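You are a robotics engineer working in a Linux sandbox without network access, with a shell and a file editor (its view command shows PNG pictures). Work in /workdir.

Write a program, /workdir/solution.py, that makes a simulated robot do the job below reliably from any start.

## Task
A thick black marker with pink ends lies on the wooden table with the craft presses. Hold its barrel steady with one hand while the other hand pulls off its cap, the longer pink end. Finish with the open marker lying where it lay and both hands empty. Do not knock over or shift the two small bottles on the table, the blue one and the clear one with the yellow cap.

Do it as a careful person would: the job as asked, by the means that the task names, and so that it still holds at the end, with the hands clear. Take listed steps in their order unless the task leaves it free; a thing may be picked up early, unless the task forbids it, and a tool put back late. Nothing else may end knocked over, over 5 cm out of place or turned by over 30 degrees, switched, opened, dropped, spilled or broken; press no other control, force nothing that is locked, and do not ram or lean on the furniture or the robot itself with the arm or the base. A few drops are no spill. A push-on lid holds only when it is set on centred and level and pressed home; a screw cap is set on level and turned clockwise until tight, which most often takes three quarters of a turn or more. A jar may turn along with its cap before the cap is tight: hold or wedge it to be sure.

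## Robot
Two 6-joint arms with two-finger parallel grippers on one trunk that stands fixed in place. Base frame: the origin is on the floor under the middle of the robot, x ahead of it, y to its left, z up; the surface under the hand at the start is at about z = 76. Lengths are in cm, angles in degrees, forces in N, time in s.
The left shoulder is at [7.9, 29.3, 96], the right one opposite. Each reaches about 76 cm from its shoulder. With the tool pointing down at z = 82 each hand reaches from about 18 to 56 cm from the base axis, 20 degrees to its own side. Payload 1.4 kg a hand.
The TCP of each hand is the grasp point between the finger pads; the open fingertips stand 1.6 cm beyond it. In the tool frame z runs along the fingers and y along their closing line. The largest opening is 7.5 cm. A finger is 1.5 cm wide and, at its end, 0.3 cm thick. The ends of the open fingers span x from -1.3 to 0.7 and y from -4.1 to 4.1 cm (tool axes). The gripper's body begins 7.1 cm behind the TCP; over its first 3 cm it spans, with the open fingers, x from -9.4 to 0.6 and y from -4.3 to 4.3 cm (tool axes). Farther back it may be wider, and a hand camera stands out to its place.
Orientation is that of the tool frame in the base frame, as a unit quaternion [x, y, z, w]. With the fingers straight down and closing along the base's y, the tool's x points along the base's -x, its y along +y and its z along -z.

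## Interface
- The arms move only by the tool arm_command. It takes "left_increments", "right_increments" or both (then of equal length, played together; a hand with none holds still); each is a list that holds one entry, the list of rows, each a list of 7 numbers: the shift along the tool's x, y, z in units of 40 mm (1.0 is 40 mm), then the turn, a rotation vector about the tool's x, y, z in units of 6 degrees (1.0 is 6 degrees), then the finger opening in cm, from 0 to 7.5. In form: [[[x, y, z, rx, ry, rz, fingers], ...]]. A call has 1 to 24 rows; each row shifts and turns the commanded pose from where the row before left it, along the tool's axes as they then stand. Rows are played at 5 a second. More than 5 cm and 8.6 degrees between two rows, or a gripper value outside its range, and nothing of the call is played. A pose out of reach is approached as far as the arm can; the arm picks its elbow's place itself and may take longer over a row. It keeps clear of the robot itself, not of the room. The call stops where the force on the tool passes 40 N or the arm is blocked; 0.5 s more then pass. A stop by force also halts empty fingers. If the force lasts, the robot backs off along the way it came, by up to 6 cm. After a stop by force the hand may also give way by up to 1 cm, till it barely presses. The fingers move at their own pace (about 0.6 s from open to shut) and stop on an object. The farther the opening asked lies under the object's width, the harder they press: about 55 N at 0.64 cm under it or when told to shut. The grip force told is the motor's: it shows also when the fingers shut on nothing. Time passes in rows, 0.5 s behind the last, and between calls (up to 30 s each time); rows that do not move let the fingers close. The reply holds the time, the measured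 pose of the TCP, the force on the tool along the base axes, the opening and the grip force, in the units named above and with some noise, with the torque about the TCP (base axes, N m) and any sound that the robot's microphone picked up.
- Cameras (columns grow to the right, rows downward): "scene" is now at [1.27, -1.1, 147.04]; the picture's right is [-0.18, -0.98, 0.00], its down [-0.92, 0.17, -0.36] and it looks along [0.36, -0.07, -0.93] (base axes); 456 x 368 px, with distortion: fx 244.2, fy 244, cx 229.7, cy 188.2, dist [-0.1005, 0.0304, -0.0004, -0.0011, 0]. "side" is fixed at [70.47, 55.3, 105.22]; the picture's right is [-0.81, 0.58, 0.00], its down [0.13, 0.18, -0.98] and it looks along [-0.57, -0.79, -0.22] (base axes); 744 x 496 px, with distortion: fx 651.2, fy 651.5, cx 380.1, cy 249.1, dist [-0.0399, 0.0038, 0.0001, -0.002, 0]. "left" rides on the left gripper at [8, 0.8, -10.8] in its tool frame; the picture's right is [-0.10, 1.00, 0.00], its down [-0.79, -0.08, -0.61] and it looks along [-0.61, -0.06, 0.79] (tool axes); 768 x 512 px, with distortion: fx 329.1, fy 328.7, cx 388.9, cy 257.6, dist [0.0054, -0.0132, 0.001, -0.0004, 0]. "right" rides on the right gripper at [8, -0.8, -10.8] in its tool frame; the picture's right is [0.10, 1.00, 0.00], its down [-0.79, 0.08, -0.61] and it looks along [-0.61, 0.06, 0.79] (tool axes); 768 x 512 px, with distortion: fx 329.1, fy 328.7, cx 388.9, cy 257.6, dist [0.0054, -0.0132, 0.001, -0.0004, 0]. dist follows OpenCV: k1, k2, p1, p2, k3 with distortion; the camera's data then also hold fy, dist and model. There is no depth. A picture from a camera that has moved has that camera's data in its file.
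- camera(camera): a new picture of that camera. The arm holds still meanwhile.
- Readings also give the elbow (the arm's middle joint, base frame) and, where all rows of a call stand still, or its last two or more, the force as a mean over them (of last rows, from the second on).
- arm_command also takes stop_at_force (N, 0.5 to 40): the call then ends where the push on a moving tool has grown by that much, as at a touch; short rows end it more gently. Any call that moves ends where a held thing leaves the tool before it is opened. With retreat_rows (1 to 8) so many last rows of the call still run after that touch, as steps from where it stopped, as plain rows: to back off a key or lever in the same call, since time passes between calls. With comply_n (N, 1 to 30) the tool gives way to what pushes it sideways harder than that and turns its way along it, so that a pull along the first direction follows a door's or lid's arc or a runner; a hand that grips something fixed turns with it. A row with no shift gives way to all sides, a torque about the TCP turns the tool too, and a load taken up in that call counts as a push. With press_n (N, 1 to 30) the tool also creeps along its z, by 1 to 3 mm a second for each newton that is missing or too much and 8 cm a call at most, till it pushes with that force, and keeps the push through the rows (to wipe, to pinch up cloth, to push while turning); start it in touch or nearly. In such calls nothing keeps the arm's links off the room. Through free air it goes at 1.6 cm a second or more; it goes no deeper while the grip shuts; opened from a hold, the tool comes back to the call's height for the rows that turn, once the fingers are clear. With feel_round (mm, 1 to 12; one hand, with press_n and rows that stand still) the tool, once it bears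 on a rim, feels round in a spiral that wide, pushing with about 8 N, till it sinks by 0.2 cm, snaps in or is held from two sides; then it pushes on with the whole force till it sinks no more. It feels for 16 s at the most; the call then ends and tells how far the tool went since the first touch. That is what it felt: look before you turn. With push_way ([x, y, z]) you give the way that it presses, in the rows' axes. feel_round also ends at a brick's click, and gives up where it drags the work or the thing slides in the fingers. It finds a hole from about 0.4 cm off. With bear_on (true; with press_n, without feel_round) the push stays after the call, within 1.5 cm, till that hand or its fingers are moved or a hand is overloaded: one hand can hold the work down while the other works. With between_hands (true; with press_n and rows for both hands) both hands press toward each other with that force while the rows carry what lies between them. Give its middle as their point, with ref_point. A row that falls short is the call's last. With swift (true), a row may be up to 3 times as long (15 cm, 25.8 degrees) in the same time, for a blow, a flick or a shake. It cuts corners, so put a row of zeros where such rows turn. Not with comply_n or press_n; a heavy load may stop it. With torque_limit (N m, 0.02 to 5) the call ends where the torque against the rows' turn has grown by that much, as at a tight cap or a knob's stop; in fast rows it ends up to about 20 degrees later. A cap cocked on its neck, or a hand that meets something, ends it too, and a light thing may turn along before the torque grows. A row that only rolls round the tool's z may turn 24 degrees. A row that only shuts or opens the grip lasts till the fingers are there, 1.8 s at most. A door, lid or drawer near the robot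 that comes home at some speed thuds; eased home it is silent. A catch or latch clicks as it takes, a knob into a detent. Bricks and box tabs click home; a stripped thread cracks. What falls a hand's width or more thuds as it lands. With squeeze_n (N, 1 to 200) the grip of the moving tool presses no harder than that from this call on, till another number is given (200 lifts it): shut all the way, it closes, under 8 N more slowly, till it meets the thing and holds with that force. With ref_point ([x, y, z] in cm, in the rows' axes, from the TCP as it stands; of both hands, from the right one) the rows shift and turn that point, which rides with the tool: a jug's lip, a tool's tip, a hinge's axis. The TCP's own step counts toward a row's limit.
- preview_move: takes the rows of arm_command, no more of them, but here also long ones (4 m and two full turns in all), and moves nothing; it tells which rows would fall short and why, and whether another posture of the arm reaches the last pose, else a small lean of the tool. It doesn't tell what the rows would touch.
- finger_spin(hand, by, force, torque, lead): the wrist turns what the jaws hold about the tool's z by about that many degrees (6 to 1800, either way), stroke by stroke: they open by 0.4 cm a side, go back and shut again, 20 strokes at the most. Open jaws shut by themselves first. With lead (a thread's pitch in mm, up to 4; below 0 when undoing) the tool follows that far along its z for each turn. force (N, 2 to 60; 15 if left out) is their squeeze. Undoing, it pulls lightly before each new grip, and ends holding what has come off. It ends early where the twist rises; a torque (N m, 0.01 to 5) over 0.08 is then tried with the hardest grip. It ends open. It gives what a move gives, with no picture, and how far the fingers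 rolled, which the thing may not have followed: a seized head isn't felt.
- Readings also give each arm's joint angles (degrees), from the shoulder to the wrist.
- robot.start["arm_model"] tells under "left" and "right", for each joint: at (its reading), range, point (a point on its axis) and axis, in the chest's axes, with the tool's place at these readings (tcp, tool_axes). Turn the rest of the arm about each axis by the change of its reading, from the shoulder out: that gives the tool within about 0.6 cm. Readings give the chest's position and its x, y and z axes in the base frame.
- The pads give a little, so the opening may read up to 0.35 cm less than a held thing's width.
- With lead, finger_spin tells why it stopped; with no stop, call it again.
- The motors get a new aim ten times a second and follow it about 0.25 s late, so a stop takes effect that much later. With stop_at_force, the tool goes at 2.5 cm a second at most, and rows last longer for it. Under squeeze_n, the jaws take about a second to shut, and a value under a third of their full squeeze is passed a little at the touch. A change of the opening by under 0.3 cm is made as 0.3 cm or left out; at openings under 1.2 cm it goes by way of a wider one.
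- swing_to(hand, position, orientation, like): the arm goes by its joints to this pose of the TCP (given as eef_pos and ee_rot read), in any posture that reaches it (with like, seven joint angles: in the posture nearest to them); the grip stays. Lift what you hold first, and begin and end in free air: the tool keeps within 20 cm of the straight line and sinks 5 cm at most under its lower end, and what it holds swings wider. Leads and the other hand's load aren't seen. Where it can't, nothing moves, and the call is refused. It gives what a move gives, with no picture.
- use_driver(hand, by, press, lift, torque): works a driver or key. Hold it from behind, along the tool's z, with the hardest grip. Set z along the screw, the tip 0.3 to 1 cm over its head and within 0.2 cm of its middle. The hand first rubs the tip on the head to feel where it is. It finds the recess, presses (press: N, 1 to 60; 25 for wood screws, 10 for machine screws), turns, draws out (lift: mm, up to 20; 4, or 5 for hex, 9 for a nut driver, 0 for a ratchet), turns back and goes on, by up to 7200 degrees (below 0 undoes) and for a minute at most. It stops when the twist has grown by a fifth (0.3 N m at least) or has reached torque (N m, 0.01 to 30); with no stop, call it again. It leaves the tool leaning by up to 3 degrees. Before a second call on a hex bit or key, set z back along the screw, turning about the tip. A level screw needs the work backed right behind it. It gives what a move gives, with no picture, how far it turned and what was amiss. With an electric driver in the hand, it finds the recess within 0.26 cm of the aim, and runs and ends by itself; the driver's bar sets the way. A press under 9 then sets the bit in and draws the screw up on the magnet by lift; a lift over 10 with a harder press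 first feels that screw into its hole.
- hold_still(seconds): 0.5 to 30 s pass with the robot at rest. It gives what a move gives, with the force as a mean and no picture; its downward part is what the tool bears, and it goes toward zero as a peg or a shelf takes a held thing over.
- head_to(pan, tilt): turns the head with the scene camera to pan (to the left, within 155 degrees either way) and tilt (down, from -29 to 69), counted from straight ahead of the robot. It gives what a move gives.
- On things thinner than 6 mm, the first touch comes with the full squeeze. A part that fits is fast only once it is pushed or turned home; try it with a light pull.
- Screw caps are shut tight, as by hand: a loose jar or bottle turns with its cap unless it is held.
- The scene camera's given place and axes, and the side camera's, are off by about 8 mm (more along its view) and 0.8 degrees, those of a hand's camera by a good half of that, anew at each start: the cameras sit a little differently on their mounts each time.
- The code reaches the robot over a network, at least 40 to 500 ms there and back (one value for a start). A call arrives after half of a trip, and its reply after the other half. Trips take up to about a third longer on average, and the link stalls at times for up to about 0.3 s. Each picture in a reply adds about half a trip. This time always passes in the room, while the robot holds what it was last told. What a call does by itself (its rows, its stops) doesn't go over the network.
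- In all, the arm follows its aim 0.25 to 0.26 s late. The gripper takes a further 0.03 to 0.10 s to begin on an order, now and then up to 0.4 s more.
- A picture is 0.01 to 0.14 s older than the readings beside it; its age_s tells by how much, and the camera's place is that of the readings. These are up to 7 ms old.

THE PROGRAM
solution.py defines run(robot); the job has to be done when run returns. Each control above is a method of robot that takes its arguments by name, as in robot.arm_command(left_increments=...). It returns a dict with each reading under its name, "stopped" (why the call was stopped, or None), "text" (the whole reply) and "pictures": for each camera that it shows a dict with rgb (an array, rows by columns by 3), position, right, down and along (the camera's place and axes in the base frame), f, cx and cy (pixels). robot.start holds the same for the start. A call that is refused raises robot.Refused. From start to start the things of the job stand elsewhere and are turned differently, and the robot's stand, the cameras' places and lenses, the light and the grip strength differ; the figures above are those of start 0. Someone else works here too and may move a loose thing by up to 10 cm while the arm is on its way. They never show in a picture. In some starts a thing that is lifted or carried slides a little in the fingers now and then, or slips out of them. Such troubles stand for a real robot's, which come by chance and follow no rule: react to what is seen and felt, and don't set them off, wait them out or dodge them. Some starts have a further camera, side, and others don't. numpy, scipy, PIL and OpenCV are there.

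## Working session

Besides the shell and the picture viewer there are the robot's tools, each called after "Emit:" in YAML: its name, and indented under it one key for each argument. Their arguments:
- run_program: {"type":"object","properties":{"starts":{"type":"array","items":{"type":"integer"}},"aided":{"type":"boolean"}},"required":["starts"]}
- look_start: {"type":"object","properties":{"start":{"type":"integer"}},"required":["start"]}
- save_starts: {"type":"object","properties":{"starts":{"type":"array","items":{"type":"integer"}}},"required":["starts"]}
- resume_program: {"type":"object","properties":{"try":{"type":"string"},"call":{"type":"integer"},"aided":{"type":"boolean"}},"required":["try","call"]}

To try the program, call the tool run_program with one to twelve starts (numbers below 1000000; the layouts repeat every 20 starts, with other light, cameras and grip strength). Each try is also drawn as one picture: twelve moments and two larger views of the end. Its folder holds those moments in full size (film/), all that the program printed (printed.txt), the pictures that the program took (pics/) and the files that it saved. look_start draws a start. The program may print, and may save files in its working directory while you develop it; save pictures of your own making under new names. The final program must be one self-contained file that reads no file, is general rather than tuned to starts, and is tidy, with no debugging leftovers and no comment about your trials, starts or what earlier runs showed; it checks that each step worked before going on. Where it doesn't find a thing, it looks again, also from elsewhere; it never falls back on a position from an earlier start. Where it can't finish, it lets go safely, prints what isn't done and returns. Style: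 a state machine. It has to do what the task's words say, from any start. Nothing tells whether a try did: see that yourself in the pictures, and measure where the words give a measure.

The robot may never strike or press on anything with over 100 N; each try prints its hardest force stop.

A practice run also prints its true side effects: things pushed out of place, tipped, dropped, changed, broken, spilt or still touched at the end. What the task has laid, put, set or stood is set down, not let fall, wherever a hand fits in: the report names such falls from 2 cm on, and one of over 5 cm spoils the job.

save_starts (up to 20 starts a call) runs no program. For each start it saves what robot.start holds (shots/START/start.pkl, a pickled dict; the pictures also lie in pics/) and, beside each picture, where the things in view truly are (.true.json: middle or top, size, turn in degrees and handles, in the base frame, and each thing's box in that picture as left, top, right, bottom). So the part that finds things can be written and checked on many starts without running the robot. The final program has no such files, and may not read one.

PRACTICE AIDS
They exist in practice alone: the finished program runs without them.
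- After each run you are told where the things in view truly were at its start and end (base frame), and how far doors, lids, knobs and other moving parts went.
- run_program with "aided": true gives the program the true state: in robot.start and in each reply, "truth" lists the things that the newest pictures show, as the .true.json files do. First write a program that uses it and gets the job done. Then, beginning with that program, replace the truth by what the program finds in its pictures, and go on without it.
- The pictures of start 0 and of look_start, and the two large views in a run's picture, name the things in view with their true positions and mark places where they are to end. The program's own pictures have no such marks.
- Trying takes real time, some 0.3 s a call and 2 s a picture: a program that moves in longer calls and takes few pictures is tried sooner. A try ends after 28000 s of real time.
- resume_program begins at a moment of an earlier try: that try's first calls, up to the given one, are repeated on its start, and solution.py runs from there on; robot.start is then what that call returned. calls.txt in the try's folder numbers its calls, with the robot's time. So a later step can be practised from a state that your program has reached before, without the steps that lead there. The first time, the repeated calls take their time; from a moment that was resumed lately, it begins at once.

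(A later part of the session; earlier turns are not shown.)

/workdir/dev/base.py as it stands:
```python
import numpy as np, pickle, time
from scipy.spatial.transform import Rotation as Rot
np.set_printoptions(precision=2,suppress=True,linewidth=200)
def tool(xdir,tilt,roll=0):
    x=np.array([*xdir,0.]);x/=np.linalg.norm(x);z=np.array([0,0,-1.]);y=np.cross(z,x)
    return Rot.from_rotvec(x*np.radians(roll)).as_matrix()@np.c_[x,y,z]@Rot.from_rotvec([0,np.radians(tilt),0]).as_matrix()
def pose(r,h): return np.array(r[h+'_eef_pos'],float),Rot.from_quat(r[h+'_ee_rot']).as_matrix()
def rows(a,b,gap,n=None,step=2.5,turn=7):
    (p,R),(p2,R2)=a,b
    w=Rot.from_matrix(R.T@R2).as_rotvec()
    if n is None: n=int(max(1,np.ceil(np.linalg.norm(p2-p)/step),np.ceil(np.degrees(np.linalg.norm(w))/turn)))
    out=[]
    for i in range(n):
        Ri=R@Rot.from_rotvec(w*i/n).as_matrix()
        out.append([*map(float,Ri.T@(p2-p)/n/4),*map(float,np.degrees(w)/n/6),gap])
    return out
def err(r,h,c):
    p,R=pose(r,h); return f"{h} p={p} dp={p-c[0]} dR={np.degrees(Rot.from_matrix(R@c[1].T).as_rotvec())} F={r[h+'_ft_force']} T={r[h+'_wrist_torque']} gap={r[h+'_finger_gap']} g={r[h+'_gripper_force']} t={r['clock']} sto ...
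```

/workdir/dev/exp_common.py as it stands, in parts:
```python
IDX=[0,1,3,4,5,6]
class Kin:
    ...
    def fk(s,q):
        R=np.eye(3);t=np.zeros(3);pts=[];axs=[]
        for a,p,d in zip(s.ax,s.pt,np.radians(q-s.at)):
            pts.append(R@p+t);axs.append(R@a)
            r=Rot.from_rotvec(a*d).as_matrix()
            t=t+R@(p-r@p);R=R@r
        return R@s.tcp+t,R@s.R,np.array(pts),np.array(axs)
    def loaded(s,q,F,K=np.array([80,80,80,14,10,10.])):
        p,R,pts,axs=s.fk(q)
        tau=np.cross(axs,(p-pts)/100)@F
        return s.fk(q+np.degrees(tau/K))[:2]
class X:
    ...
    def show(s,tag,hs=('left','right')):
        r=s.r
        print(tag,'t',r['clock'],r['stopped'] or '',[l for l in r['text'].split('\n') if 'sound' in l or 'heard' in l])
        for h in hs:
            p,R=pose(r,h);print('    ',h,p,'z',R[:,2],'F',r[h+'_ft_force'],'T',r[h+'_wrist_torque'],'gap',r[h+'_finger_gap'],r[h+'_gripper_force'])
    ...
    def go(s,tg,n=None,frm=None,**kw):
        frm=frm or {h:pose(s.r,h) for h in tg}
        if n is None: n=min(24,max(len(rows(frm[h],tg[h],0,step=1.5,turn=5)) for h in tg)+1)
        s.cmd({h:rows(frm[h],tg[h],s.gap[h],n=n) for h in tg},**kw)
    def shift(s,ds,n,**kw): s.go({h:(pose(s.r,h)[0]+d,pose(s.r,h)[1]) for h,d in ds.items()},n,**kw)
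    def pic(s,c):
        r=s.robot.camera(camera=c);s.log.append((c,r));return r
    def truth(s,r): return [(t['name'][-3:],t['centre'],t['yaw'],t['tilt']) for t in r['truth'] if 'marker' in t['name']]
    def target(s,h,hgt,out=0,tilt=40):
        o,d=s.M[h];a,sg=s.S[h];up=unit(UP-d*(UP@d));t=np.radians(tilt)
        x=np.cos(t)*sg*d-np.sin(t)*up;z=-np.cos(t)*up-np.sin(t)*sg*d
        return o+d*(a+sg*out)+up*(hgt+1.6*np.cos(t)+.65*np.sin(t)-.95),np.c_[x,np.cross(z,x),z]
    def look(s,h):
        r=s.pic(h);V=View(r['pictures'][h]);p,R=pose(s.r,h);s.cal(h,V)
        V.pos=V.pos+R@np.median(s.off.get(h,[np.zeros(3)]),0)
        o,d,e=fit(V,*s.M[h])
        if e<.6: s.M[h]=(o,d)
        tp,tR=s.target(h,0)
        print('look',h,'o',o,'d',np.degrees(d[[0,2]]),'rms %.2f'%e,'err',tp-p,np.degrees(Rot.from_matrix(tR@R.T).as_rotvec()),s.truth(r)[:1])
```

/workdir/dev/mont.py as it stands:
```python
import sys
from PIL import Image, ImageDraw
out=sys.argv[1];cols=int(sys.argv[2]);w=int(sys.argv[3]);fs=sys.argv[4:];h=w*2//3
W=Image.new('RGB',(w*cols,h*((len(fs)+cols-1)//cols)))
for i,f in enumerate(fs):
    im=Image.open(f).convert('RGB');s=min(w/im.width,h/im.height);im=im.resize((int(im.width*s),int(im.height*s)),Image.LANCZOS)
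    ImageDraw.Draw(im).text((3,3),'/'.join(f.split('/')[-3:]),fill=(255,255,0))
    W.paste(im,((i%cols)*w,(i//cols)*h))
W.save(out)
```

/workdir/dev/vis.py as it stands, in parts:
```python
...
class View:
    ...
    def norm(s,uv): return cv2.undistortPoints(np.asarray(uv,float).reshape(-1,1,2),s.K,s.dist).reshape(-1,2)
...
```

Emit:
run_program:
  starts: [0,3,9]
  aided: true

```text
start 0: the program ran to its end; ended at 41 s after 30 calls; force stops 0; side effects: wrap pot marker1 was pushed out of place; wrap pot marker1 is still touched; wrap pot marker1/cap is still touched; picture: runs/004_start0/film.png
truly, at the start (base frame, cm): art marker middle [33.0, 1.1, 77.0], turned 180.0 degrees; ink refill bottle middle [31.5, -39.9, 82.4], turned 53.0 degrees; sample bottle middle [39.0, 20.0, 80.1], turned 180.0 degrees; lid middle [39.0, 20.0, 83.8], turned 180.0 degrees; marker cap middle [33.0, 6.2, 77.0], turned 180.0 degrees; gift tag middle [52.0, 21.0, 76.0], turned -94.0 degrees; stamp card middle [52.0, 33.0, 76.0], turned -89.0 degrees; mushroom postcard middle [55.0, 7.5, 76.0], turned -180.0 degrees; lid middle [31.5, -39.9, 88.3], turned 53.0 degrees; gift tag middle [63.0, 21.0, 76.0], turned -85.0 degrees; carded strawberry bag middle [55.0, -19.5, 76.2], turned -91.0 degrees; cat postcard middle [55.0, -5.0, 76.0], turned 179.0 degrees; stamp card middle [63.0, 33.0, 76.0], turned -93.0 degrees; red ink pad middle [51.0, 48.0, 76.7], turned -90.0 degrees; carded bear bag middle [55.0, -32.0, 76.2], turned -92.0 degrees; thank you stamp middle [62.0, 48.0, 79.7], turned -90.0 degrees
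truly, at the end (base frame, cm): art marker middle [32.5, -6.8, 90.0], turned 172.0 degrees; ink refill bottle middle [31.5, -39.9, 82.4], turned 53.0 degrees; sample bottle middle [39.0, 20.0, 80.1], turned 180.0 degrees; marker cap middle [32.0, 13.6, 91.4], turned -175.0 degrees; lid middle [39.0, 20.0, 83.8], turned 180.0 degrees; gift tag middle [52.0, 21.0, 76.0], turned -94.0 degrees; cat postcard middle [55.0, -5.0, 76.0], turned 179.0 degrees; mushroom postcard middle [55.0, 7.5, 76.0], turned -180.0 degrees; carded strawberry bag middle [55.0, -19.5, 76.2], turned -91.0 degrees; lid middle [31.5, -39.9, 88.3], turned 53.0 degrees; stamp card middle [52.0, 33.0, 76.0], turned -89.0 degrees; carded bear bag middle [55.0, -32.0, 76.2], turned -92.0 degrees; gift tag middle [63.0, 21.0, 76.0], turned -85.0 degrees; stamp card middle [63.0, 33.0, 76.0], turned -93.0 degrees; red ink pad middle [51.0, 48.0, 76.7], turned -90.0 degrees; heart badge middle [50.5, -46.5, 76.3], turned 161.0 degrees
5.51] z [ 0.01 -0.64 -0.76] F [1.6, -7.4, -1.4] T [-0.12, 0.0, -0.03] gap 1.97 54.9
     right [32.83 -3.43 94.38] z [ 0.    0.63 -0.78] F [1.4, 7.9, -1.7] T [0.22, 0.03, 0.12] gap 1.81 54.8
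pull 12 t 33.7  []
     left [32.78  7.34 95.54] z [ 0.02 -0.64 -0.76] F [3.1, -9.7, -0.1] T [-0.1, 0.06, 0.04] gap 1.97 55.8
     right [32.96 -3.51 94.36] z [ 0.01  0.63 -0.78] F [2.0, 11.2, 0.1] T [0.15, 0.07, 0.06] gap 1.81 55.0
pull 14 t 35.2  []
     left [32.81  7.37 95.56] z [ 0.02 -0.64 -0.76] F [0.0, -9.1, 0.3] T [-0.14, -0.03, -0.06] gap 1.97 54.2
     right [33.01 -3.56 94.39] z [ 0.01  0.63 -0.78] F [1.6, 12.0, 1.8] T [0.04, 0.05, 0.06] gap 1.81 54.8
pull 16 t 36.7  []
     left [32.89  7.42 95.56] z [ 0.02 -0.64 -0.77] F [0.3, -12.6, 0.6] T [-0.13, 0.07, -0.05] gap 1.97 55.2
     right [33.1  -3.62 94.39] z [ 0.02  0.63 -0.78] F [3.2, 13.4, 1.6] T [0.13, 0.13, 0.07] gap 1.81 55.2
pull 18 t 38.2  []
     left [32.97  7.41 95.54] z [ 0.03 -0.64 -0.77] F [1.1, -14.7, -0.5] T [-0.17, 0.11, -0.04] gap 1.97 55.1
     right [33.19 -3.68 94.36] z [ 0.02  0.63 -0.78] F [-1.6, 12.1, -1.5] T [0.3, 0.04, 0.18] gap 1.81 54.9
pull 20 t 39.7  ['heard: pop']
     left [31.82 13.59 93.17] z [ 0.03 -0.43 -0.9 ] F [2.9, -0.7, 0.3] T [-0.09, 0.0, -0.02] gap 1.97 55.3
     right [ 32.02 -10.57  91.9 ] z [ 0.01  0.39 -0.92] F [0.3, 1.5, 0.6] T [0.08, -0.03, -0.02] gap 1.81 55.3
[('ker', [32.5, -6.7, 90.0], 172.0, 106), ('cap', [32.0, 13.6, 91.4], -175.0, 73)]
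[('ker', [32.5, -6.8, 90.0], 172.0, 106), ('cap', [32.0, 13.6, 91.4], -175.0, 73)]
[('ker', [32.5, -6.8, 90.0], 172.0, 106), ('cap', [32.0, 13.6, 91.4], -175.0, 73)]
clock: 39.7
left_eef_pos: [31.82, 13.59, 93.17]
left_ee_rot: [0.632, 0.743, -0.159, 0.153]
left_ft_force: [2.9, -0.7, 0.3]
left_wrist_torque: [-0.09, 0.0, -0.02]
left_finger_gap: 1.97
left_gripper_force: 55.3
left_joint angles: [26.8, 1.7, 0.0, 113.8, 51.0, 68.3, -51.4]
left_elbow: [8.5, 28.69, 122.4]
right_eef_pos: [32.02, -10.57, 91.9]
right_ee_rot: [-0.631, 0.75, 0.15, 0.132]
right_ft_force: [0.3, 1.5, 0.6]
right_wrist_torque: [0.08, -0.03, -0.02]
right_finger_gap: 1.81
right_gripper_force: 55.3
right_joint angles: [32.5, 7.2, 0.0, 110.5, 48.9, 71.1, -45.4]
right_elbow: [10.48, -27.1, 122.22]
left joints allow a turn about the tool's z of: [60.0, -180.0]
right joints allow a turn about the tool's z of: [170.0, -70.0]
chest position: [-0.0, 0.01, 96.02]
chest axes: [[1.0, 0.0, 0.0], [0.0, 1.0, 0.0], [0.0, 0.0, 1.0]]
head pan, tilt: [-10.6, 68.8]
heard: pop

start 3: the program ran to its end; ended at 51 s after 33 calls; force stops 0; side effects: wrap pot marker1 was pushed out of place; wrap pot marker1 is still touched; wrap pot marker1/cap is still touched; picture: runs/004_start3/film.png
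truly, at the start (base frame, cm): art marker middle [38.0, 1.1, 77.0], turned 180.0 degrees; ink refill bottle middle [45.7, -41.4, 82.4], turned 154.0 degrees; sample bottle middle [44.0, 20.0, 80.1], turned 180.0 degrees; lid middle [44.0, 20.0, 83.8], turned 180.0 degrees; marker cap middle [38.0, 6.2, 77.0], turned 180.0 degrees; gift tag middle [57.0, 21.0, 76.0], turned -94.0 degrees; stamp card middle [57.0, 33.0, 76.0], turned -89.0 degrees; mushroom postcard middle [60.0, 7.5, 76.0], turned -180.0 degrees; lid middle [45.7, -41.4, 88.3], turned 154.0 degrees; gift tag middle [68.0, 21.0, 76.0], turned -85.0 degrees; cat postcard middle [60.0, -5.0, 76.0], turned 179.0 degrees; carded strawberry bag middle [60.0, -19.5, 76.2], turned -91.0 degrees; red ink pad middle [56.0, 48.0, 76.7], turned -90.0 degrees; stamp card middle [68.0, 33.0, 76.0], turned -93.0 degrees; carded bear bag middle [60.0, -32.0, 76.2], turned -92.0 degrees
truly, at the end (base frame, cm): art marker middle [37.9, -10.0, 89.5], turned 169.0 degrees; ink refill bottle middle [45.7, -41.4, 82.4], turned 154.0 degrees; sample bottle middle [44.0, 20.0, 80.1], turned 180.0 degrees; marker cap middle [37.4, 16.8, 91.0], turned -170.0 degrees; lid middle [44.0, 20.0, 83.8], turned 180.0 degrees; gift tag middle [57.0, 21.0, 76.0], turned -94.0 degrees; carded strawberry bag middle [60.0, -19.5, 76.2], turned -91.0 degrees; cat postcard middle [60.0, -5.0, 76.0], turned 179.0 degrees; mushroom postcard middle [60.0, 7.5, 76.0], turned -180.0 degrees; lid middle [45.7, -41.4, 88.3], turned 154.0 degrees; stamp card middle [57.0, 33.0, 76.0], turned -89.0 degrees; carded bear bag middle [60.0, -32.0, 76.2], turned -92.0 degrees; gift tag middle [68.0, 21.0, 76.0], turned -85.0 degrees; stamp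 card middle [68.0, 33.0, 76.0], turned -93.0 degrees; red ink pad middle [56.0, 48.0, 76.7], turned -90.0 degrees; heart badge middle [55.5, -46.5, 76.3], turned 161.0 degrees
z [ 0.   -0.62 -0.78] F [1.1, -12.3, -1.0] T [-0.16, 0.11, 0.01] gap 1.98 58.4
     right [38.44 -3.01 94.41] z [-0.    0.63 -0.78] F [-0.3, 12.9, 1.2] T [0.06, 0.05, 0.03] gap 1.79 59.1
pull 18 t 43.1  []
     left [38.43  7.62 94.58] z [ 0.01 -0.62 -0.78] F [0.1, -14.6, -1.8] T [-0.16, 0.05, -0.04] gap 1.98 58.8
     right [38.54 -3.02 94.39] z [-0.    0.63 -0.78] F [0.7, 14.0, -0.2] T [0.1, 0.05, 0.1] gap 1.79 58.9
pull 20 t 44.7  []
     left [38.46  7.66 94.55] z [ 0.01 -0.62 -0.78] F [1.0, -15.4, -0.6] T [-0.12, 0.12, -0.02] gap 1.98 58.8
     right [38.58 -3.07 94.39] z [ 0.    0.63 -0.78] F [-0.6, 14.7, 1.2] T [0.06, 0.06, 0.02] gap 1.79 58.8
pull 22 t 46.3  []
     left [38.56  7.7  94.55] z [ 0.01 -0.62 -0.79] F [-3.0, -14.5, -0.4] T [-0.29, 0.09, -0.24] gap 1.98 58.7
     right [38.66 -3.08 94.35] z [ 0.01  0.63 -0.78] F [-2.0, 14.6, -0.2] T [0.15, 0.09, 0.12] gap 1.79 59.6
pull 24 t 47.9  []
     left [38.61  7.75 94.54] z [ 0.01 -0.62 -0.78] F [1.5, -18.9, -0.2] T [-0.16, 0.13, -0.08] gap 1.98 59.0
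     right [38.71 -3.17 94.35] z [ 0.01  0.63 -0.78] F [1.2, 19.6, 1.2] T [0.1, 0.03, 0.14] gap 1.79 59.4
pull 26 t 49.5  ['heard: pop']
     left [37.35 17.26 92.1 ] z [ 0.   -0.31 -0.95] F [0.2, 0.7, 0.0] T [-0.09, -0.03, 0.0] gap 1.98 59.2
     right [ 37.49 -12.96  91.54] z [-0.    0.31 -0.95] F [0.2, 0.8, 1.0] T [0.08, -0.01, 0.01] gap 1.79 58.5
[('ker', [37.9, -10.0, 89.5], 169.0, 112), ('cap', [37.4, 16.8, 91.0], -170.0, 68)]
[('ker', [37.9, -10.0, 89.5], 169.0, 112), ('cap', [37.4, 16.8, 91.0], -170.0, 68)]
[('ker', [37.9, -10.0, 89.5], 169.0, 112), ('cap', [37.4, 16.8, 91.0], -170.0, 68)]
clock: 49.5
left_eef_pos: [37.35, 17.26, 92.1]
left_ee_rot: [0.635, 0.757, -0.117, 0.101]
left_ft_force: [0.2, 0.7, 0.0]
left_wrist_torque: [-0.09, -0.03, 0.0]
left_finger_gap: 1.98
left_gripper_force: 59.2
left_joint angles: [20.2, 14.4, 0.0, 100.7, 58.3, 73.4, -58.9]
left_elbow: [13.99, 27.01, 121.6]
right_eef_pos: [37.49, -12.96, 91.54]
right_ee_rot: [-0.631, 0.76, 0.123, 0.1]
right_ft_force: [0.2, 0.8, 1.0]
right_wrist_torque: [0.08, -0.01, 0.01]
right_finger_gap: 1.79
right_gripper_force: 58.5
right_joint angles: [26.2, 18.4, 0.0, 96.8, 56.7, 73.6, -52.0]
right_elbow: [15.3, -25.39, 121.0]
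left joints allow a turn about the tool's z of: [50.0, -190.0]
right joints allow a turn about the tool's z of: [180.0, -60.0]
chest position: [0.01, -0.0, 96.0]
chest axes: [[1.0, 0.0, 0.0], [0.0, 1.0, 0.0], [0.0, 0.0, 1.0]]
head pan, tilt: [-6.1, 66.0]
heard: pop

start 9: the program ran to its end; ended at 38 s after 29 calls; force stops 0; side effects: wrap pot marker1 was pushed out of place; wrap pot marker1 is still touched; wrap pot marker1/cap is still touched; picture: runs/004_start9/film.png
truly, at the start (base frame, cm): art marker middle [33.0, 1.1, 77.0], turned 180.0 degrees; ink refill bottle middle [37.6, -42.6, 82.4], turned 111.0 degrees; sample bottle middle [39.0, 20.0, 80.1], turned 180.0 degrees; lid middle [39.0, 20.0, 83.8], turned 180.0 degrees; marker cap middle [33.0, 6.2, 77.0], turned 180.0 degrees; gift tag middle [52.0, 21.0, 76.0], turned -94.0 degrees; mushroom postcard middle [55.0, 7.5, 76.0], turned -180.0 degrees; stamp card middle [52.0, 33.0, 76.0], turned -89.0 degrees; cat postcard middle [55.0, -5.0, 76.0], turned 179.0 degrees; carded strawberry bag middle [55.0, -19.5, 76.2], turned -91.0 degrees; lid middle [37.6, -42.6, 88.3], turned 111.0 degrees; gift tag middle [63.0, 21.0, 76.0], turned -85.0 degrees; carded bear bag middle [55.0, -32.0, 76.2], turned -92.0 degrees; stamp card middle [63.0, 33.0, 76.0], turned -93.0 degrees; red ink pad middle [51.0, 48.0, 76.7], turned -90.0 degrees; heart badge middle [50.5, -46.5, 76.3], turned 161.0 degrees
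truly, at the end (base frame, cm): art marker middle [32.8, -5.4, 90.4], turned 172.0 degrees; ink refill bottle middle [37.6, -42.6, 82.4], turned 111.0 degrees; sample bottle middle [39.0, 20.0, 80.1], turned 180.0 degrees; marker cap middle [32.4, 12.6, 91.7], turned -172.0 degrees; lid middle [39.0, 20.0, 83.8], turned 180.0 degrees; gift tag middle [52.0, 21.0, 76.0], turned -94.0 degrees; cat postcard middle [55.0, -5.0, 76.0], turned 179.0 degrees; mushroom postcard middle [55.0, 7.5, 76.0], turned -180.0 degrees; carded strawberry bag middle [55.0, -19.5, 76.2], turned -91.0 degrees; stamp card middle [52.0, 33.0, 76.0], turned -89.0 degrees; lid middle [37.6, -42.6, 88.3], turned 111.0 degrees; gift tag middle [63.0, 21.0, 76.0], turned -85.0 degrees; carded bear bag middle [55.0, -32.0, 76.2], turned -92.0 degrees; stamp card middle [63.0, 33.0, 76.0], turned -93.0 degrees; red ink pad middle [51.0, 48.0, 76.7], turned -90.0 degrees; heart badge middle [50.5, -46.5, 76.3], turned 161.0 degrees
z [ 0.   -0.59 -0.8 ] F [2.5, -5.6, -0.4] T [-0.16, 0.02, -0.11] gap 2.01 50.1
     right [32.69 -2.47 94.85] z [ 0.02  0.67 -0.74] F [-0.9, 3.5, -1.1] T [0.21, 0.03, 0.2] gap 1.85 50.5
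pull 10 t 31.6  []
     left [33.27  8.35 94.09] z [ 0.   -0.59 -0.81] F [-1.0, -6.2, -0.8] T [-0.09, -0.06, -0.04] gap 2.01 49.7
     right [32.68 -2.51 94.83] z [ 0.02  0.66 -0.75] F [1.6, 6.9, 1.1] T [0.18, 0.14, 0.08] gap 1.85 49.8
pull 12 t 33.1  []
     left [33.25  8.4  94.09] z [ 0.   -0.59 -0.81] F [1.1, -9.5, -0.7] T [-0.12, 0.06, -0.07] gap 2.01 49.9
     right [32.63 -2.61 94.8 ] z [ 0.02  0.66 -0.75] F [0.7, 10.3, -0.7] T [0.14, 0.06, 0.11] gap 1.85 49.8
pull 14 t 34.6  []
     left [33.35  8.49 94.09] z [ 0.01 -0.59 -0.81] F [-0.5, -9.2, -0.7] T [-0.11, 0.03, -0.17] gap 2.01 50.1
     right [32.76 -2.62 94.81] z [ 0.02  0.66 -0.75] F [-2.0, 7.8, -2.1] T [0.25, 0.0, 0.21] gap 1.85 50.3
pull 16 t 36.0  []
     left [33.39  8.52 94.08] z [ 0.01 -0.58 -0.81] F [-0.3, -12.0, -1.1] T [-0.19, 0.02, -0.17] gap 2.01 49.9
     right [32.79 -2.66 94.81] z [ 0.02  0.66 -0.75] F [2.6, 12.1, 0.3] T [0.21, 0.12, 0.21] gap 1.85 50.1
pull 18 t 37.4  ['heard: pop']
     left [33.22 13.08 92.86] z [ 0.03 -0.43 -0.9 ] F [3.5, 0.0, 1.8] T [-0.19, -0.04, -0.08] gap 2.01 50.6
     right [32.55 -7.46 92.66] z [ 0.05  0.52 -0.85] F [3.4, 0.2, 0.8] T [0.18, -0.01, 0.06] gap 1.85 50.1
[('ker', [32.9, -4.9, 90.7], 173.0, 102), ('cap', [32.8, 12.0, 92.1], -173.0, 77)]
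[('ker', [32.9, -5.3, 90.5], 172.0, 103), ('cap', [32.5, 12.4, 91.7], -172.0, 76)]
[('ker', [32.8, -5.4, 90.5], 172.0, 104), ('cap', [32.4, 12.6, 91.7], -172.0, 75)]
clock: 37.4
left_eef_pos: [33.22, 13.08, 92.86]
left_ee_rot: [0.651, 0.727, -0.152, 0.159]
left_ft_force: [3.5, 0.0, 1.8]
left_wrist_torque: [-0.19, -0.04, -0.08]
left_finger_gap: 2.01
left_gripper_force: 50.6
left_joint angles: [26.9, 4.4, 0.0, 111.8, 50.0, 68.5, -54.1]
left_elbow: [9.59, 28.2, 122.31]
right_eef_pos: [32.55, -7.46, 92.66]
right_ee_rot: [-0.632, 0.727, 0.187, 0.194]
right_ft_force: [3.4, 0.2, 0.8]
right_wrist_torque: [0.18, -0.01, 0.06]
right_finger_gap: 1.85
right_gripper_force: 50.1
right_joint angles: [33.8, 5.8, 0.0, 112.2, 41.2, 66.1, -43.8]
right_elbow: [9.91, -27.41, 122.3]
left joints allow a turn about the tool's z of: [60.0, -180.0]
right joints allow a turn about the tool's z of: [170.0, -70.0]
chest position: [-0.02, 0.01, 96.01]
chest axes: [[1.0, 0.0, 0.0], [0.0, 1.0, 0.0], [0.0, 0.0, 1.0]]
head pan, tilt: [-21.6, 64.3]
heard: pop
```

```bash
cd /workdir; cat dev/base.py dev/vis.py dev/exp_common.py > /tmp/lib.py; cat > dev/t8.py <<'E'
import sys; sys.path.insert(0,'/tmp')
from lib import *
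A=[];B=[]
for s in(0,3,9):
    st=pickle.load(open(f'shots/{s}/start.pkl','rb'))
    log=[r for a,r in pickle.load(open(f'runs/004_start{s}/log.pkl','rb')) if 'clock' in r]
    n={0:9,3:12,9:8}[s]
    for h,sg in(('left',1),('right',-1)):
        k=Kin(st,h);Q=lambda r:np.array(r[h+'_joint angles'])[IDX]
        q0=Q(log[-n-1]);p,R,pts,axs=k.fk(q0);t1=np.cross(axs,(p-pts)/100)@[0,sg,0]
        X_=[];Y=[]
        for i,r in enumerate(log[-n:-1]):
            qc=q0+np.degrees(t1*(4+2*i)/np.array([80,80,80,14,10,10.]))
            p,R,pts,axs=k.fk(Q(r))
            tau=np.cross(axs,(p-pts)/100)@r[h+'_ft_force']+axs@r[h+'_wrist_torque']
            X_.append(np.radians(Q(r)-qc));Y.append(tau)
        X_=np.array(X_);Y=np.array(Y)
        print(s,h,'t1',t1,'slope',np.array([np.polyfit(X_[:,j],Y[:,j],1)[0] for j in range(6)]),'ratio',Y[-2:].mean(0)/X_[-2:].mean(0),'qdrift',Q(log[-2])-q0)
E
python3 dev/t8.py; grep -h "look\|touch" -A0 runs/004_start*/printed.txt | cut -c1-130 | head -12; grep -h -A2 "^touch\|^grip" runs/004_start3/printed.txt | cut -c1-150
```

```text
0 left t1 [-0.26  0.    0.14  0.11  0.12 -0.  ] slope [ 75.39 271.96 101.98  15.44  11.36  -3.48] ratio [72.61 18.57 53.12 12.65 10.08 -5.57] qdrift [-0.4 -0.1 -0.5  0.2  1.6 -0.2]
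0 right t1 [-0.27  0.01  0.17  0.13  0.11 -0.  ] slope [92.36 35.47 43.2   5.91 11.39 -3.88] ratio [74.97 31.92 64.63 11.8  10.06 11.11] qdrift [-0.7 -0.3  0.   0.   1.6 -0.4]
3 left t1 [-0.32  0.01  0.12  0.1   0.13  0.  ] slope [74.82 28.69 86.19  9.68  9.48  7.56] ratio [76.72 -2.32 52.26  8.12  9.75  1.87] qdrift [-0.9 -0.4  0.2 -0.9  2.1 -0.6]
3 right t1 [-0.32  0.01  0.14  0.12  0.12  0.  ] slope [ 75.72 158.04  51.16   8.84  10.18   8.19] ratio [72.99 82.18 53.43  9.78 10.01 15.86] qdrift [-0.7 -0.1 -0.3 -0.4  2.3  0. ]
9 left t1 [-0.27  0.01  0.14  0.11  0.13  0.  ] slope [76.34 91.41 40.92 10.36  9.83 -4.65] ratio [ 72.38 -20.67  36.32  10.05   9.62  18.51] qdrift [-0.4 -0.3 -0.3  0.6  1.7 -0.3]
9 right t1 [-0.26  0.01  0.17  0.13  0.11 -0.  ] slope [ 61.28 124.46  54.99  10.13   9.74 -18.38] ratio [ 65.78 -39.08  39.01  10.5    9.29 107.41] qdrift [-0.4 -0.2 -0.4  0.6  1.2 -0.1]
look left o [ 46.93 -13.14  87.2 ] d [ 12.79 -41.5 ] rms 1.47 err [ -0.08  -4.93 -19.17] [-0.13  0.01 -0.44] [('ker', [33.0, 1.1, 
look right o [32.77 -1.88 83.23] d [10.89 46.18] rms 2.31 err [ -0.11   4.84 -19.44] [0.13 0.43 0.24] [('ker', [33.0, 1.1, 77.0], 
look left o [32.72 -5.41 78.1 ] d [-0.38 -1.26] rms 0.20 err [-0.25 -1.4  -8.39] [-0.96  0.37  0.68] [('ker', [33.0, 1.1, 77.0], 1
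look right o [32.57  3.23 78.07] d [30.44 40.15] rms 2.44 err [ 0.19  1.04 -9.13] [-0.64 -0.17 -0.24] [('ker', [33.0, 1.1, 77.0], 
look left o [32.76 -5.1  78.09] d [-0.37 -1.54] rms 0.27 err [-0.23 -0.08 -2.97] [-0.55  0.23  0.28] [('ker', [33.0, 1.1, 77.0], 1
look right o [32.81 -5.42 76.84] d [ 0.61 -0.1 ] rms 0.33 err [-0.17 -0.03 -3.11] [ 0.03  0.08 -0.84] [('ker', [33.0, 1.1, 77.0], 
--
touch t 17.8 stopped in row 5 (right hand): the force on the tool changed by as much as was asked; the commanded pose now lies on 
--
touch t 21.2 stopped in row 6 (left hand): the force on the tool changed by as much as was asked; the commanded pose now lies on t
--
look left o [41.96 -7.83 90.39] d [-14.33 -43.6 ] rms 3.54 err [  0.04  -4.78 -19.2 ] [-0.31  0.1  -0.21] [('ker', [38.0, 1.1, 77.
touch t 20.6 stopped in row 9 (right hand): the force on the tool changed by as much as was asked; the commanded pose now lies on the row's line, as f
     right [38.12 -2.32 77.85] z [-0.02  0.65 -0.76] F [1.8, 1.5, -0.4] T [-0.01, -0.06, 0.0] gap 4.51 0.1
[38.09 -2.28 77.95]
grip t 22.0  []
     right [38.02 -2.3  77.83] z [-0.02  0.65 -0.76] F [0.8, -0.1, 0.4] T [0.05, -0.03, 0.01] gap 1.79 58.5
touch t 24.6 stopped in row 9 (left hand): the force on the tool changed by as much as was asked; the commanded pose now lies on the row's line, as fa
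     left [37.95  6.77 77.98] z [-0.02 -0.64 -0.77] F [2.5, -1.0, -1.9] T [0.03, 0.07, 0.03] gap 4.51 0.0
[38.03  6.75 78.17]
grip t 26.2  []
     left [37.94  6.85 77.97] z [-0.02 -0.64 -0.77] F [2.0, -0.9, -0.5] T [-0.02, 0.02, 0.08] gap 1.98 58.6
up t 29.8  []
```

```bash
cd /workdir; python3 dev/mont.py /tmp/m.png 3 560 $(ls runs/004_start3/pics/*.png | tail -3)
```

```text
(no output)
```

View /tmp/m.png

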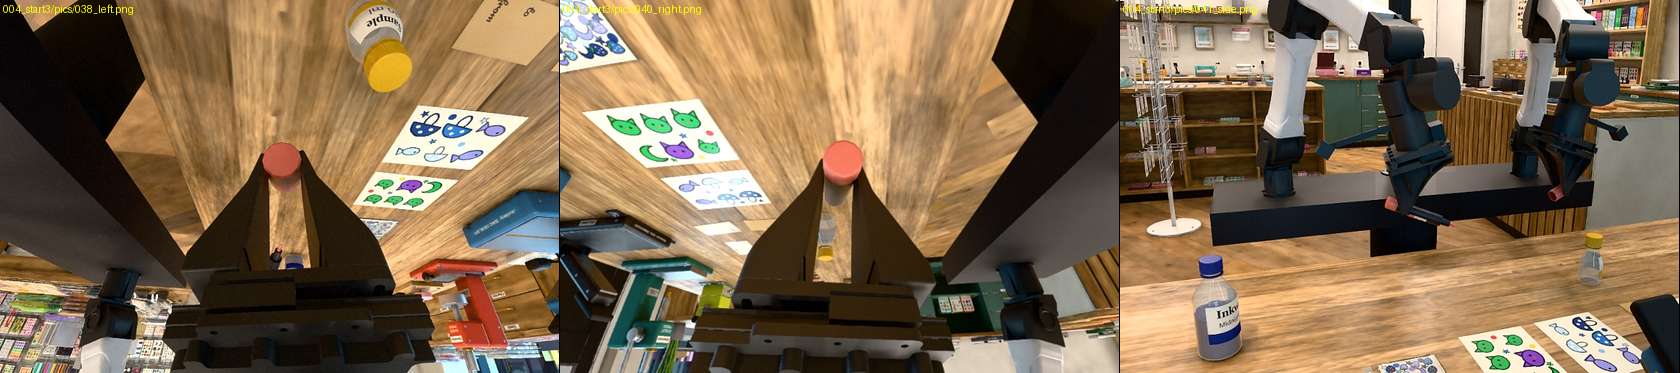

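```bash
cd /workdir; sed -i 's/\[80,80,80,14,10,10.\]/[80,80,80,10,10,10.]/' dev/exp_common.py; cat dev/base.py dev/vis.py dev/exp_common.py > solution.py; cat >> solution.py <<'E'
import sys
def run(robot):
    sys.stdout=open('dev.txt','w')
    x=X(robot);H=('left','right')
    x.go({h:(np.r_[pose(x.r,h)[0][:2],102],pose(x.r,h)[1]) for h in H})
    x.go({h:x.target(h,19,5) for h in H})
    x.go({h:x.target(h,7,1) for h in H})
    x.gap={h:4.5 for h in H}
    for hgt,out in((3,.3),(1.2,0)):
        for h in H: x.look(h)
        x.go({h:x.target(h,hgt,out) for h in H})
    x.go({h:x.target(h,1.2,0) for h in H})
    for h in('right','left'):
        x.shift({h:[0,0,-2.4]},12,stop_at_force=4)
        x.gap[h]=0;x.shift({h:[0,0,0]},2);x.show('grip',[h])
    print(x.truth(x.pic('scene')))
    q={h:x.q(h) for h in H};frm={h:x.kin[h].fk(q[h])[:2] for h in H}
    sep=np.linalg.norm(frm['left'][0]-frm['right'][0])
    def load(W,n):
        tg={h:x.kin[h].loaded(q[h],np.array(W[h],float)) for h in H}
        x.go(tg,n,dict(frm));frm.update(tg)
    load({'left':[0,0,0],'right':[0,0,-20]},6);x.show('press');print(x.truth(x.r))
    for F in range(4,40,2):
        load({'left':[0,F,0],'right':[0,-F/2,-20]},4);x.show('pull %d'%F);print(x.truth(x.r))
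        if 'pop' in x.r['text'] or x.r['stopped']: break
    x.r=robot.hold_still(seconds=1);x.show('still');print(x.truth(x.r))
    for c in('left','right','side'): print(x.truth(x.pic(c)))
    tg={h:pose(x.r,h) for h in H};x.go(tg,8,dict(frm));x.show('relax');print(x.truth(x.r))
    x.gap={h:3 for h in H};x.shift({h:[0,0,0] for h in H},3);x.show('open');print(x.truth(x.r))
    x.shift({h:[0,0,16] for h in H},14)
    for c in('left','right','scene','side'): print(x.truth(x.pic(c)))
    pickle.dump(x.log,open('log.pkl','wb'))
    sys.stdout.close();sys.stdout=sys.__stdout__
E
```

```text
(no output)
```

Emit:
run_program:
  starts: [3]
  aided: true

```text
start 3: the program ran to its end; ended at 53 s after 36 calls; force stops 1, the hardest at 40 N; side effects: none; picture: runs/005_start3/film.png
truly, at the start (base frame, cm): art marker middle [38.0, 1.1, 77.0], turned 180.0 degrees; ink refill bottle middle [45.7, -41.4, 82.4], turned 154.0 degrees; sample bottle middle [44.0, 20.0, 80.1], turned 180.0 degrees; lid middle [44.0, 20.0, 83.8], turned 180.0 degrees; marker cap middle [38.0, 6.2, 77.0], turned 180.0 degrees; gift tag middle [57.0, 21.0, 76.0], turned -94.0 degrees; stamp card middle [57.0, 33.0, 76.0], turned -89.0 degrees; mushroom postcard middle [60.0, 7.5, 76.0], turned -180.0 degrees; lid middle [45.7, -41.4, 88.3], turned 154.0 degrees; gift tag middle [68.0, 21.0, 76.0], turned -85.0 degrees; cat postcard middle [60.0, -5.0, 76.0], turned 179.0 degrees; carded strawberry bag middle [60.0, -19.5, 76.2], turned -91.0 degrees; red ink pad middle [56.0, 48.0, 76.7], turned -90.0 degrees; stamp card middle [68.0, 33.0, 76.0], turned -93.0 degrees; carded bear bag middle [60.0, -32.0, 76.2], turned -92.0 degrees
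truly, at the end (base frame, cm): art marker middle [39.8, -2.1, 77.0], turned 178.0 degrees; ink refill bottle middle [45.7, -41.4, 82.4], turned 154.0 degrees; sample bottle middle [44.0, 20.0, 80.1], turned 180.0 degrees; marker cap middle [40.0, 3.0, 77.0], turned 178.0 degrees; lid middle [44.0, 20.0, 83.8], turned 180.0 degrees; mushroom postcard middle [60.0, 7.5, 76.0], turned -180.0 degrees; cat postcard middle [60.0, -5.0, 76.0], turned 179.0 degrees; gift tag middle [57.0, 21.0, 76.0], turned -94.0 degrees; carded strawberry bag middle [60.0, -19.5, 76.2], turned -91.0 degrees; stamp card middle [57.0, 33.0, 76.0], turned -89.0 degrees; lid middle [45.7, -41.4, 88.3], turned 154.0 degrees; carded bear bag middle [60.0, -32.0, 76.2], turned -92.0 degrees
```

```bash
cd /workdir; cut -c1-140 runs/005_start3/dev.txt | sed 's/ T \[[^]]*\]//'
```

```text
look left o [37.83 -4.99 77.49] d [1.32 0.26] rms 0.21 err [ 0.06 -1.18 -6.65] [ 0.87 -0.21 -1.16] [('ker', [38.0, 1.1, 77.0], 180.0, 90)]
look right o [38.19 -4.74 77.27] d [-1.48  0.1 ] rms 0.34 err [-0.33  1.01 -7.27] [-0.62  0.73  0.88] [('ker', [38.0, 1.1, 77.0], 180.0, 90)
look left o [37.73 -5.03 77.49] d [ 1.39 -0.07] rms 0.25 err [ 0.06 -0.28 -3.1 ] [ 0.02 -0.08 -0.41] [('ker', [38.0, 1.1, 77.0], 180.0, 90)]
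look right o [38.11 -4.78 77.21] d [-1.34  0.42] rms 0.33 err [-0.17  0.18 -2.86] [ 0.22 -0.12  0.26] [('ker', [38.0, 1.1, 77.0], 180.0, 90)
grip t 19.3  []
     right [37.84 -2.29 78.43] z [-0.02  0.65 -0.76] F [1.4, 1.5, 0.0] gap 1.79 58.9
grip t 22.9  []
     left [38.1   6.66 78.66] z [-0.02 -0.64 -0.77] F [2.6, 0.0, 0.6] gap 1.98 59.2
[('ker', [38.0, 1.1, 77.0], 179.0, 90), ('cap', [38.1, 6.2, 77.0], 179.0, 90)]
press t 25.4  []
     left [38.1   6.67 78.65] z [-0.02 -0.64 -0.77] F [2.3, 0.2, 0.2] gap 1.98 58.3
     right [37.64 -2.6  78.04] z [-0.02  0.63 -0.78] F [-1.8, -1.0, 19.3] gap 1.79 59.4
[('ker', [37.9, 1.1, 77.0], 179.0, 90), ('cap', [38.1, 6.2, 77.0], 179.0, 90)]
pull 4 t 27.0  []
     left [38.18  6.96 78.61] z [-0.01 -0.64 -0.77] F [4.6, -4.9, -0.8] gap 1.98 59.0
     right [37.64 -2.85 77.92] z [-0.02  0.63 -0.78] F [-0.1, 3.4, 18.2] gap 1.79 59.1
[('ker', [37.9, 1.1, 77.0], 179.0, 90), ('cap', [38.0, 6.2, 77.0], 179.0, 89)]
pull 6 t 28.6  []
     left [38.15  7.05 78.55] z [-0.01 -0.63 -0.77] F [-0.3, -5.5, -0.5] gap 1.98 59.1
     right [37.59 -2.88 77.89] z [-0.02  0.63 -0.78] F [0.1, 3.2, 17.8] gap 1.79 59.0
[('ker', [37.9, 1.1, 77.0], 179.0, 90), ('cap', [38.0, 6.2, 77.0], 179.0, 89)]
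pull 8 t 30.2  []
     left [38.11  7.11 78.53] z [-0.02 -0.63 -0.77] F [1.5, -7.4, 1.0] gap 1.98 59.4
     right [37.59 -2.88 77.88] z [-0.02  0.63 -0.78] F [-0.5, 3.0, 18.8] gap 1.79 58.9
[('ker', [37.9, 1.1, 77.0], 179.0, 90), ('cap', [38.0, 6.3, 77.0], 179.0, 89)]
pull 10 t 31.8  []
     left [38.08  7.19 78.48] z [-0.02 -0.63 -0.78] F [2.5, -9.1, -0.1] gap 1.98 58.6
     right [37.58 -2.94 77.84] z [-0.02  0.63 -0.78] F [-1.7, 5.4, 17.8] gap 1.79 58.8
[('ker', [37.9, 1.1, 77.0], 179.0, 90), ('cap', [38.0, 6.3, 77.0], 179.0, 89)]
pull 12 t 33.4  []
     left [38.03  7.25 78.47] z [-0.01 -0.63 -0.78] F [2.8, -10.3, -0.2] gap 1.98 59.1
     right [37.57 -2.95 77.83] z [-0.03  0.63 -0.78] F [-0.5, 6.2, 17.6] gap 1.79 58.6
[('ker', [37.9, 1.2, 77.0], 179.0, 90), ('cap', [38.0, 6.3, 77.0], 179.0, 89)]
pull 14 t 35.0  []
     left [38.01  7.32 78.44] z [-0.02 -0.63 -0.78] F [3.1, -11.0, -0.2] gap 1.98 58.8
     right [37.58 -2.96 77.81] z [-0.02  0.63 -0.78] F [-0.1, 7.2, 17.0] gap 1.79 58.9
[('ker', [37.9, 1.2, 77.0], 179.0, 90), ('cap', [38.0, 6.3, 77.0], 179.0, 89)]
pull 16 t 36.6  []
     left [38.02  7.41 78.44] z [-0.01 -0.62 -0.78] F [1.0, -13.9, 0.0] gap 1.98 58.7
     right [37.57 -2.96 77.79] z [-0.03  0.63 -0.78] F [0.3, 9.1, 18.8] gap 1.79 59.0
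[('ker', [37.9, 1.2, 77.0], 179.0, 90), ('cap', [38.0, 6.3, 77.0], 179.0, 89)]
pull 18 t 38.2  []
     left [37.98  7.47 78.42] z [-0.01 -0.62 -0.78] F [2.8, -14.6, -0.1] gap 1.98 59.6
     right [37.55 -2.96 77.77] z [-0.02  0.63 -0.78] F [0.9, 9.1, 18.5] gap 1.79 59.3
[('ker', [37.9, 1.2, 77.0], 179.0, 90), ('cap', [38.0, 6.4, 77.0], 179.0, 89)]
pull 20 t 40.3 stopped in row 4 (right hand): the arm was blocked; the commanded pose is now the measured one []
     left [38.19  6.99 78.75] z [-0.01 -0.65 -0.76] F [-0.1, 0.3, 0.2] gap 1.98 58.8
     right [38.07 -2.21 78.4 ] z [-0.02  0.66 -0.75] F [-0.7, 0.3, 0.8] gap 1.79 59.4
[('ker', [38.1, 1.3, 77.1], 179.0, 89), ('cap', [38.1, 6.4, 77.2], 179.0, 89)]
still t 42.1  []
     left [38.14  6.99 78.73] z [-0.01 -0.65 -0.76] F [-0.1, 0.1, 0.6] gap 1.98 59.0
     right [38.05 -2.2  78.4 ] z [-0.02  0.66 -0.75] F [-0.6, 0.2, 1.5] gap 1.79 59.1
[('ker', [38.0, 1.3, 77.1], 179.0, 89), ('cap', [38.1, 6.4, 77.2], 179.0, 89)]
[('ker', [38.0, 1.3, 77.1], 179.0, 89), ('cap', [38.1, 6.4, 77.2], 179.0, 89)]
[('ker', [38.0, 1.3, 77.1], 179.0, 89), ('cap', [38.1, 6.4, 77.2], 179.0, 89)]
[('ker', [38.0, 1.3, 77.1], 179.0, 89), ('cap', [38.1, 6.4, 77.2], 179.0, 89)]
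relax t 45.8  []
     left [40.74  5.64 81.07] z [ 0.08 -0.71 -0.69] F [6.6, 14.0, -1.8] gap 1.98 58.7
     right [40.63 -2.49 82.4 ] z [ 0.1   0.73 -0.68] F [2.0, -11.9, -2.0] gap 1.82 59.3
[('ker', [40.8, 0.5, 80.2], 178.0, 100), ('cap', [41.0, 5.6, 79.3], 180.0, 100)]
open t 47.0 stopped in row 1 (right hand): the force on the tool passed its limit at 40 N (the readings are from after the stop) (hand on th
     left [39.76  2.76 82.31] z [ 0.04 -0.77 -0.63] F [0.6, 0.8, 0.5] gap 2.97 0.1
     right [41.25  0.77 85.11] z [ 0.08  0.81 -0.58] F [-1.0, -0.3, 2.0] gap 3.01 0.0
[('ker', [39.8, -2.1, 77.0], 178.0, 90), ('cap', [40.0, 3.0, 77.0], 178.0, 90)]
[('ker', [39.8, -2.1, 77.0], 178.0, 90), ('cap', [40.0, 3.0, 77.0], 178.0, 90)]
[('ker', [39.8, -2.1, 77.0], 178.0, 90), ('cap', [40.0, 3.0, 77.0], 178.0, 90)]
[('ker', [39.8, -2.1, 77.0], 178.0, 90), ('cap', [40.0, 3.0, 77.0], 178.0, 90)]
[('ker', [39.8, -2.1, 77.0], 178.0, 90), ('cap', [40.0, 3.0, 77.0], 178.0, 90)]
```

```bash
cd /workdir; cat dev/base.py dev/vis.py dev/exp_common.py > /tmp/lib.py; cat > dev/t9.py <<'E'
import sys; sys.path.insert(0,'/tmp')
from lib import *
st=pickle.load(open('shots/3/start.pkl','rb'))
for run,first in(('004_start3',-12),('005_start3',None)):
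    log=[(a,r) for a,r in pickle.load(open(f'runs/{run}/log.pkl','rb')) if 'clock' in r]
    if first is None: first=[i for i,(a,r) in enumerate(log) if r['clock']==25.4][0]
    C={h:pose(log[first-1][1],h) for h in('left','right')}
    for a,r in log[first:]:
        s=''
        for h in a:
            p,R=C[h]
            for w in a[h]: p=p+R@np.array(w[:3])*4;R=R@Rot.from_rotvec(np.radians(np.array(w[3:6])*6)).as_matrix()
            C[h]=(p,R);m=pose(r,h)
            s+=f' {h} lag {p-m[0]} {np.linalg.norm(p-m[0]):.1f} rot {np.degrees(Rot.from_matrix(R@m[1].T).magnitude()):.1f}'
        print(r['clock'],s,r['stopped'] or '')
        if r['stopped']: break
E
python3 dev/t9.py | cut -c1-170 | sed -n '9,12p;13p;19,30p'
```

```text
44.7  left lag [-1.21  7.28 -2.55] 7.8 rot 18.5 right lag [-1.06 -7.59 -2.88] 8.2 rot 18.5 
46.3  left lag [-1.44  8.06 -2.7 ] 8.6 rot 20.2 right lag [-1.25 -8.42 -3.02] 9.0 rot 20.2 
47.9  left lag [-1.62  8.83 -2.82] 9.4 rot 22.3 right lag [-1.44 -9.17 -3.18] 9.8 rot 22.1 
49.5  left lag [-0.52  0.13 -0.49] 0.7 rot 1.6 right lag [-0.36 -0.22 -0.52] 0.7 rot 1.2 
25.4  left lag [ 0.   -0.01  0.01] 0.0 rot 0.0 right lag [-5.19 -5.4  -5.57] 9.3 rot 16.9 
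35.0  left lag [-1.7   5.7  -2.32] 6.4 rot 14.3 right lag [-6.4  -8.51 -6.06] 12.3 rot 24.2 
36.6  left lag [-2.05  6.53 -2.57] 7.3 rot 16.3 right lag [-6.59 -9.   -6.11] 12.7 rot 25.4 
38.2  left lag [-2.38  7.38 -2.78] 8.2 rot 18.4 right lag [-6.77 -9.5  -6.15] 13.2 rot 26.5 
40.3  left lag [-2.96  8.77 -3.31] 9.8 rot 22.5 right lag [ -7.5  -10.74  -6.83] 14.8 rot 30.1 stopped in row 4 (right hand): the arm was blocked; the commanded pose is n
```

```bash
cd /workdir; sed -n 12,19p runs/005_start3/calls.txt; python3 - <<'E'
import pickle
st=pickle.load(open('/workdir/shots/3/start.pkl','rb'))
open('/workdir/dev/am3.py','w').write('AM=%r\n'%{'arm_model':st['arm_model'],'chest position':st['chest position']})
E
cat > dev/exp_resume.py <<'E'
import sys
class Y(X):
    def __init__(s,robot):
        s.robot=robot;s.r=robot.start;s.log=[];s.gap={'left':0,'right':0}
        s.kin={h:Kin(AM,h) for h in s.gap};s.rebase()
    def rebase(s):
        s.q0={h:s.q(h) for h in s.gap};s.frm={h:s.kin[h].fk(s.q0[h])[:2] for h in s.gap}
    def load(s,W,n):
        tg={h:s.kin[h].loaded(s.q0[h],np.array(W[h],float)) for h in W}
        s.go(tg,n,dict(s.frm));s.frm.update(tg);r=s.r
        print(W,*[f"{h[0]} p {pose(r,h)[0]} F {r[h+'_ft_force']} lag {np.linalg.norm(s.frm[h][0]-pose(r,h)[0]):.1f} {np.degrees(Rot.from_matrix(s.frm[h][1]@pose(r,h)[1].T).magnitude()):.0f}" for h in s.gap],[t[1:] for t in s.truth(r)],r['stopped'] or '',r.get('heard',''))
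        if r['stopped']: s.rebase()
E
cat dev/base.py dev/vis.py dev/exp_common.py dev/am3.py dev/exp_resume.py > solution.py; cat >> solution.py <<'E'
def run(robot):
    sys.stdout=open('dev.txt','w')
    x=Y(robot);H=('left','right')
    x.load({'right':[0,0,-18]},6)
    for F in range(4,40,2):
        x.load({'left':[0,F,0]},4)
        if 'pop' in x.r['text'] or x.r['stopped'] or pose(x.r,'right')[0][1]>-1: break
    x.r=robot.hold_still(seconds=1);x.show('still');print(x.truth(x.r))
    for c in('left','right','side'): x.pic(c)
    x.go({h:pose(x.r,h) for h in H},8,dict(x.frm));x.show('relax');print(x.truth(x.r))
    sys.stdout.close();sys.stdout=sys.__stdout__
E
```

```text
12 19.3 s arm_command
13 21.3 s arm_command
14 22.9 s arm_command
15 23.2 s camera
16 25.4 s arm_command
17 27.0 s arm_command
18 28.6 s arm_command
19 30.2 s arm_command
```

Emit:
resume_program:
  try: "005_start3"
  call: 14
  aided: true

```text
start 3: the program ran to its end; ended at 48 s after 17 calls; force stops 0; side effects: wrap pot marker1 is still touched; wrap pot marker1/cap is still touched; picture: runs/006_start3/film.png
truly, at the start (base frame, cm): art marker middle [38.0, 1.1, 77.0], turned 180.0 degrees; ink refill bottle middle [45.7, -41.4, 82.4], turned 154.0 degrees; sample bottle middle [44.0, 20.0, 80.1], turned 180.0 degrees; lid middle [44.0, 20.0, 83.8], turned 180.0 degrees; marker cap middle [38.0, 6.2, 77.0], turned 180.0 degrees; gift tag middle [57.0, 21.0, 76.0], turned -94.0 degrees; stamp card middle [57.0, 33.0, 76.0], turned -89.0 degrees; mushroom postcard middle [60.0, 7.5, 76.0], turned -180.0 degrees; lid middle [45.7, -41.4, 88.3], turned 154.0 degrees; gift tag middle [68.0, 21.0, 76.0], turned -85.0 degrees; cat postcard middle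 [60.0, -5.0, 76.0], turned 179.0 degrees; carded strawberry bag middle [60.0, -19.5, 76.2], turned -91.0 degrees; red ink pad middle [56.0, 48.0, 76.7], turned -90.0 degrees; stamp card middle [68.0, 33.0, 76.0], turned -93.0 degrees; carded bear bag middle [60.0, -32.0, 76.2], turned -92.0 degrees
truly, at the end (base frame, cm): art marker middle [37.4, 3.4, 77.0], turned -178.0 degrees; ink refill bottle middle [45.7, -41.4, 82.4], turned 154.0 degrees; sample bottle middle [44.0, 20.0, 80.1], turned 180.0 degrees; marker cap middle [37.2, 8.5, 77.0], turned -178.0 degrees; lid middle [44.0, 20.0, 83.8], turned 180.0 degrees; mushroom postcard middle [60.0, 7.5, 76.0], turned -180.0 degrees; gift tag middle [57.0, 21.0, 76.0], turned -94.0 degrees; cat postcard middle [60.0, -5.0, 76.0], turned 179.0 degrees; carded strawberry bag middle [60.0, -19.5, 76.2], turned -91.0 degrees; stamp card middle [57.0, 33.0, 76.0], turned -89.0 degrees; gift tag middle [68.0, 21.0, 76.0], turned -85.0 degrees; carded bear bag middle [60.0, -32.0, 76.2], turned -92.0 degrees; stamp card middle [68.0, 33.0, 76.0], turned -93.0 degrees; red ink pad middle [56.0, 48.0, 76.7], turned -90.0 degrees; lid middle [45.7, -41.4, 88.3], turned 154.0 degrees
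```

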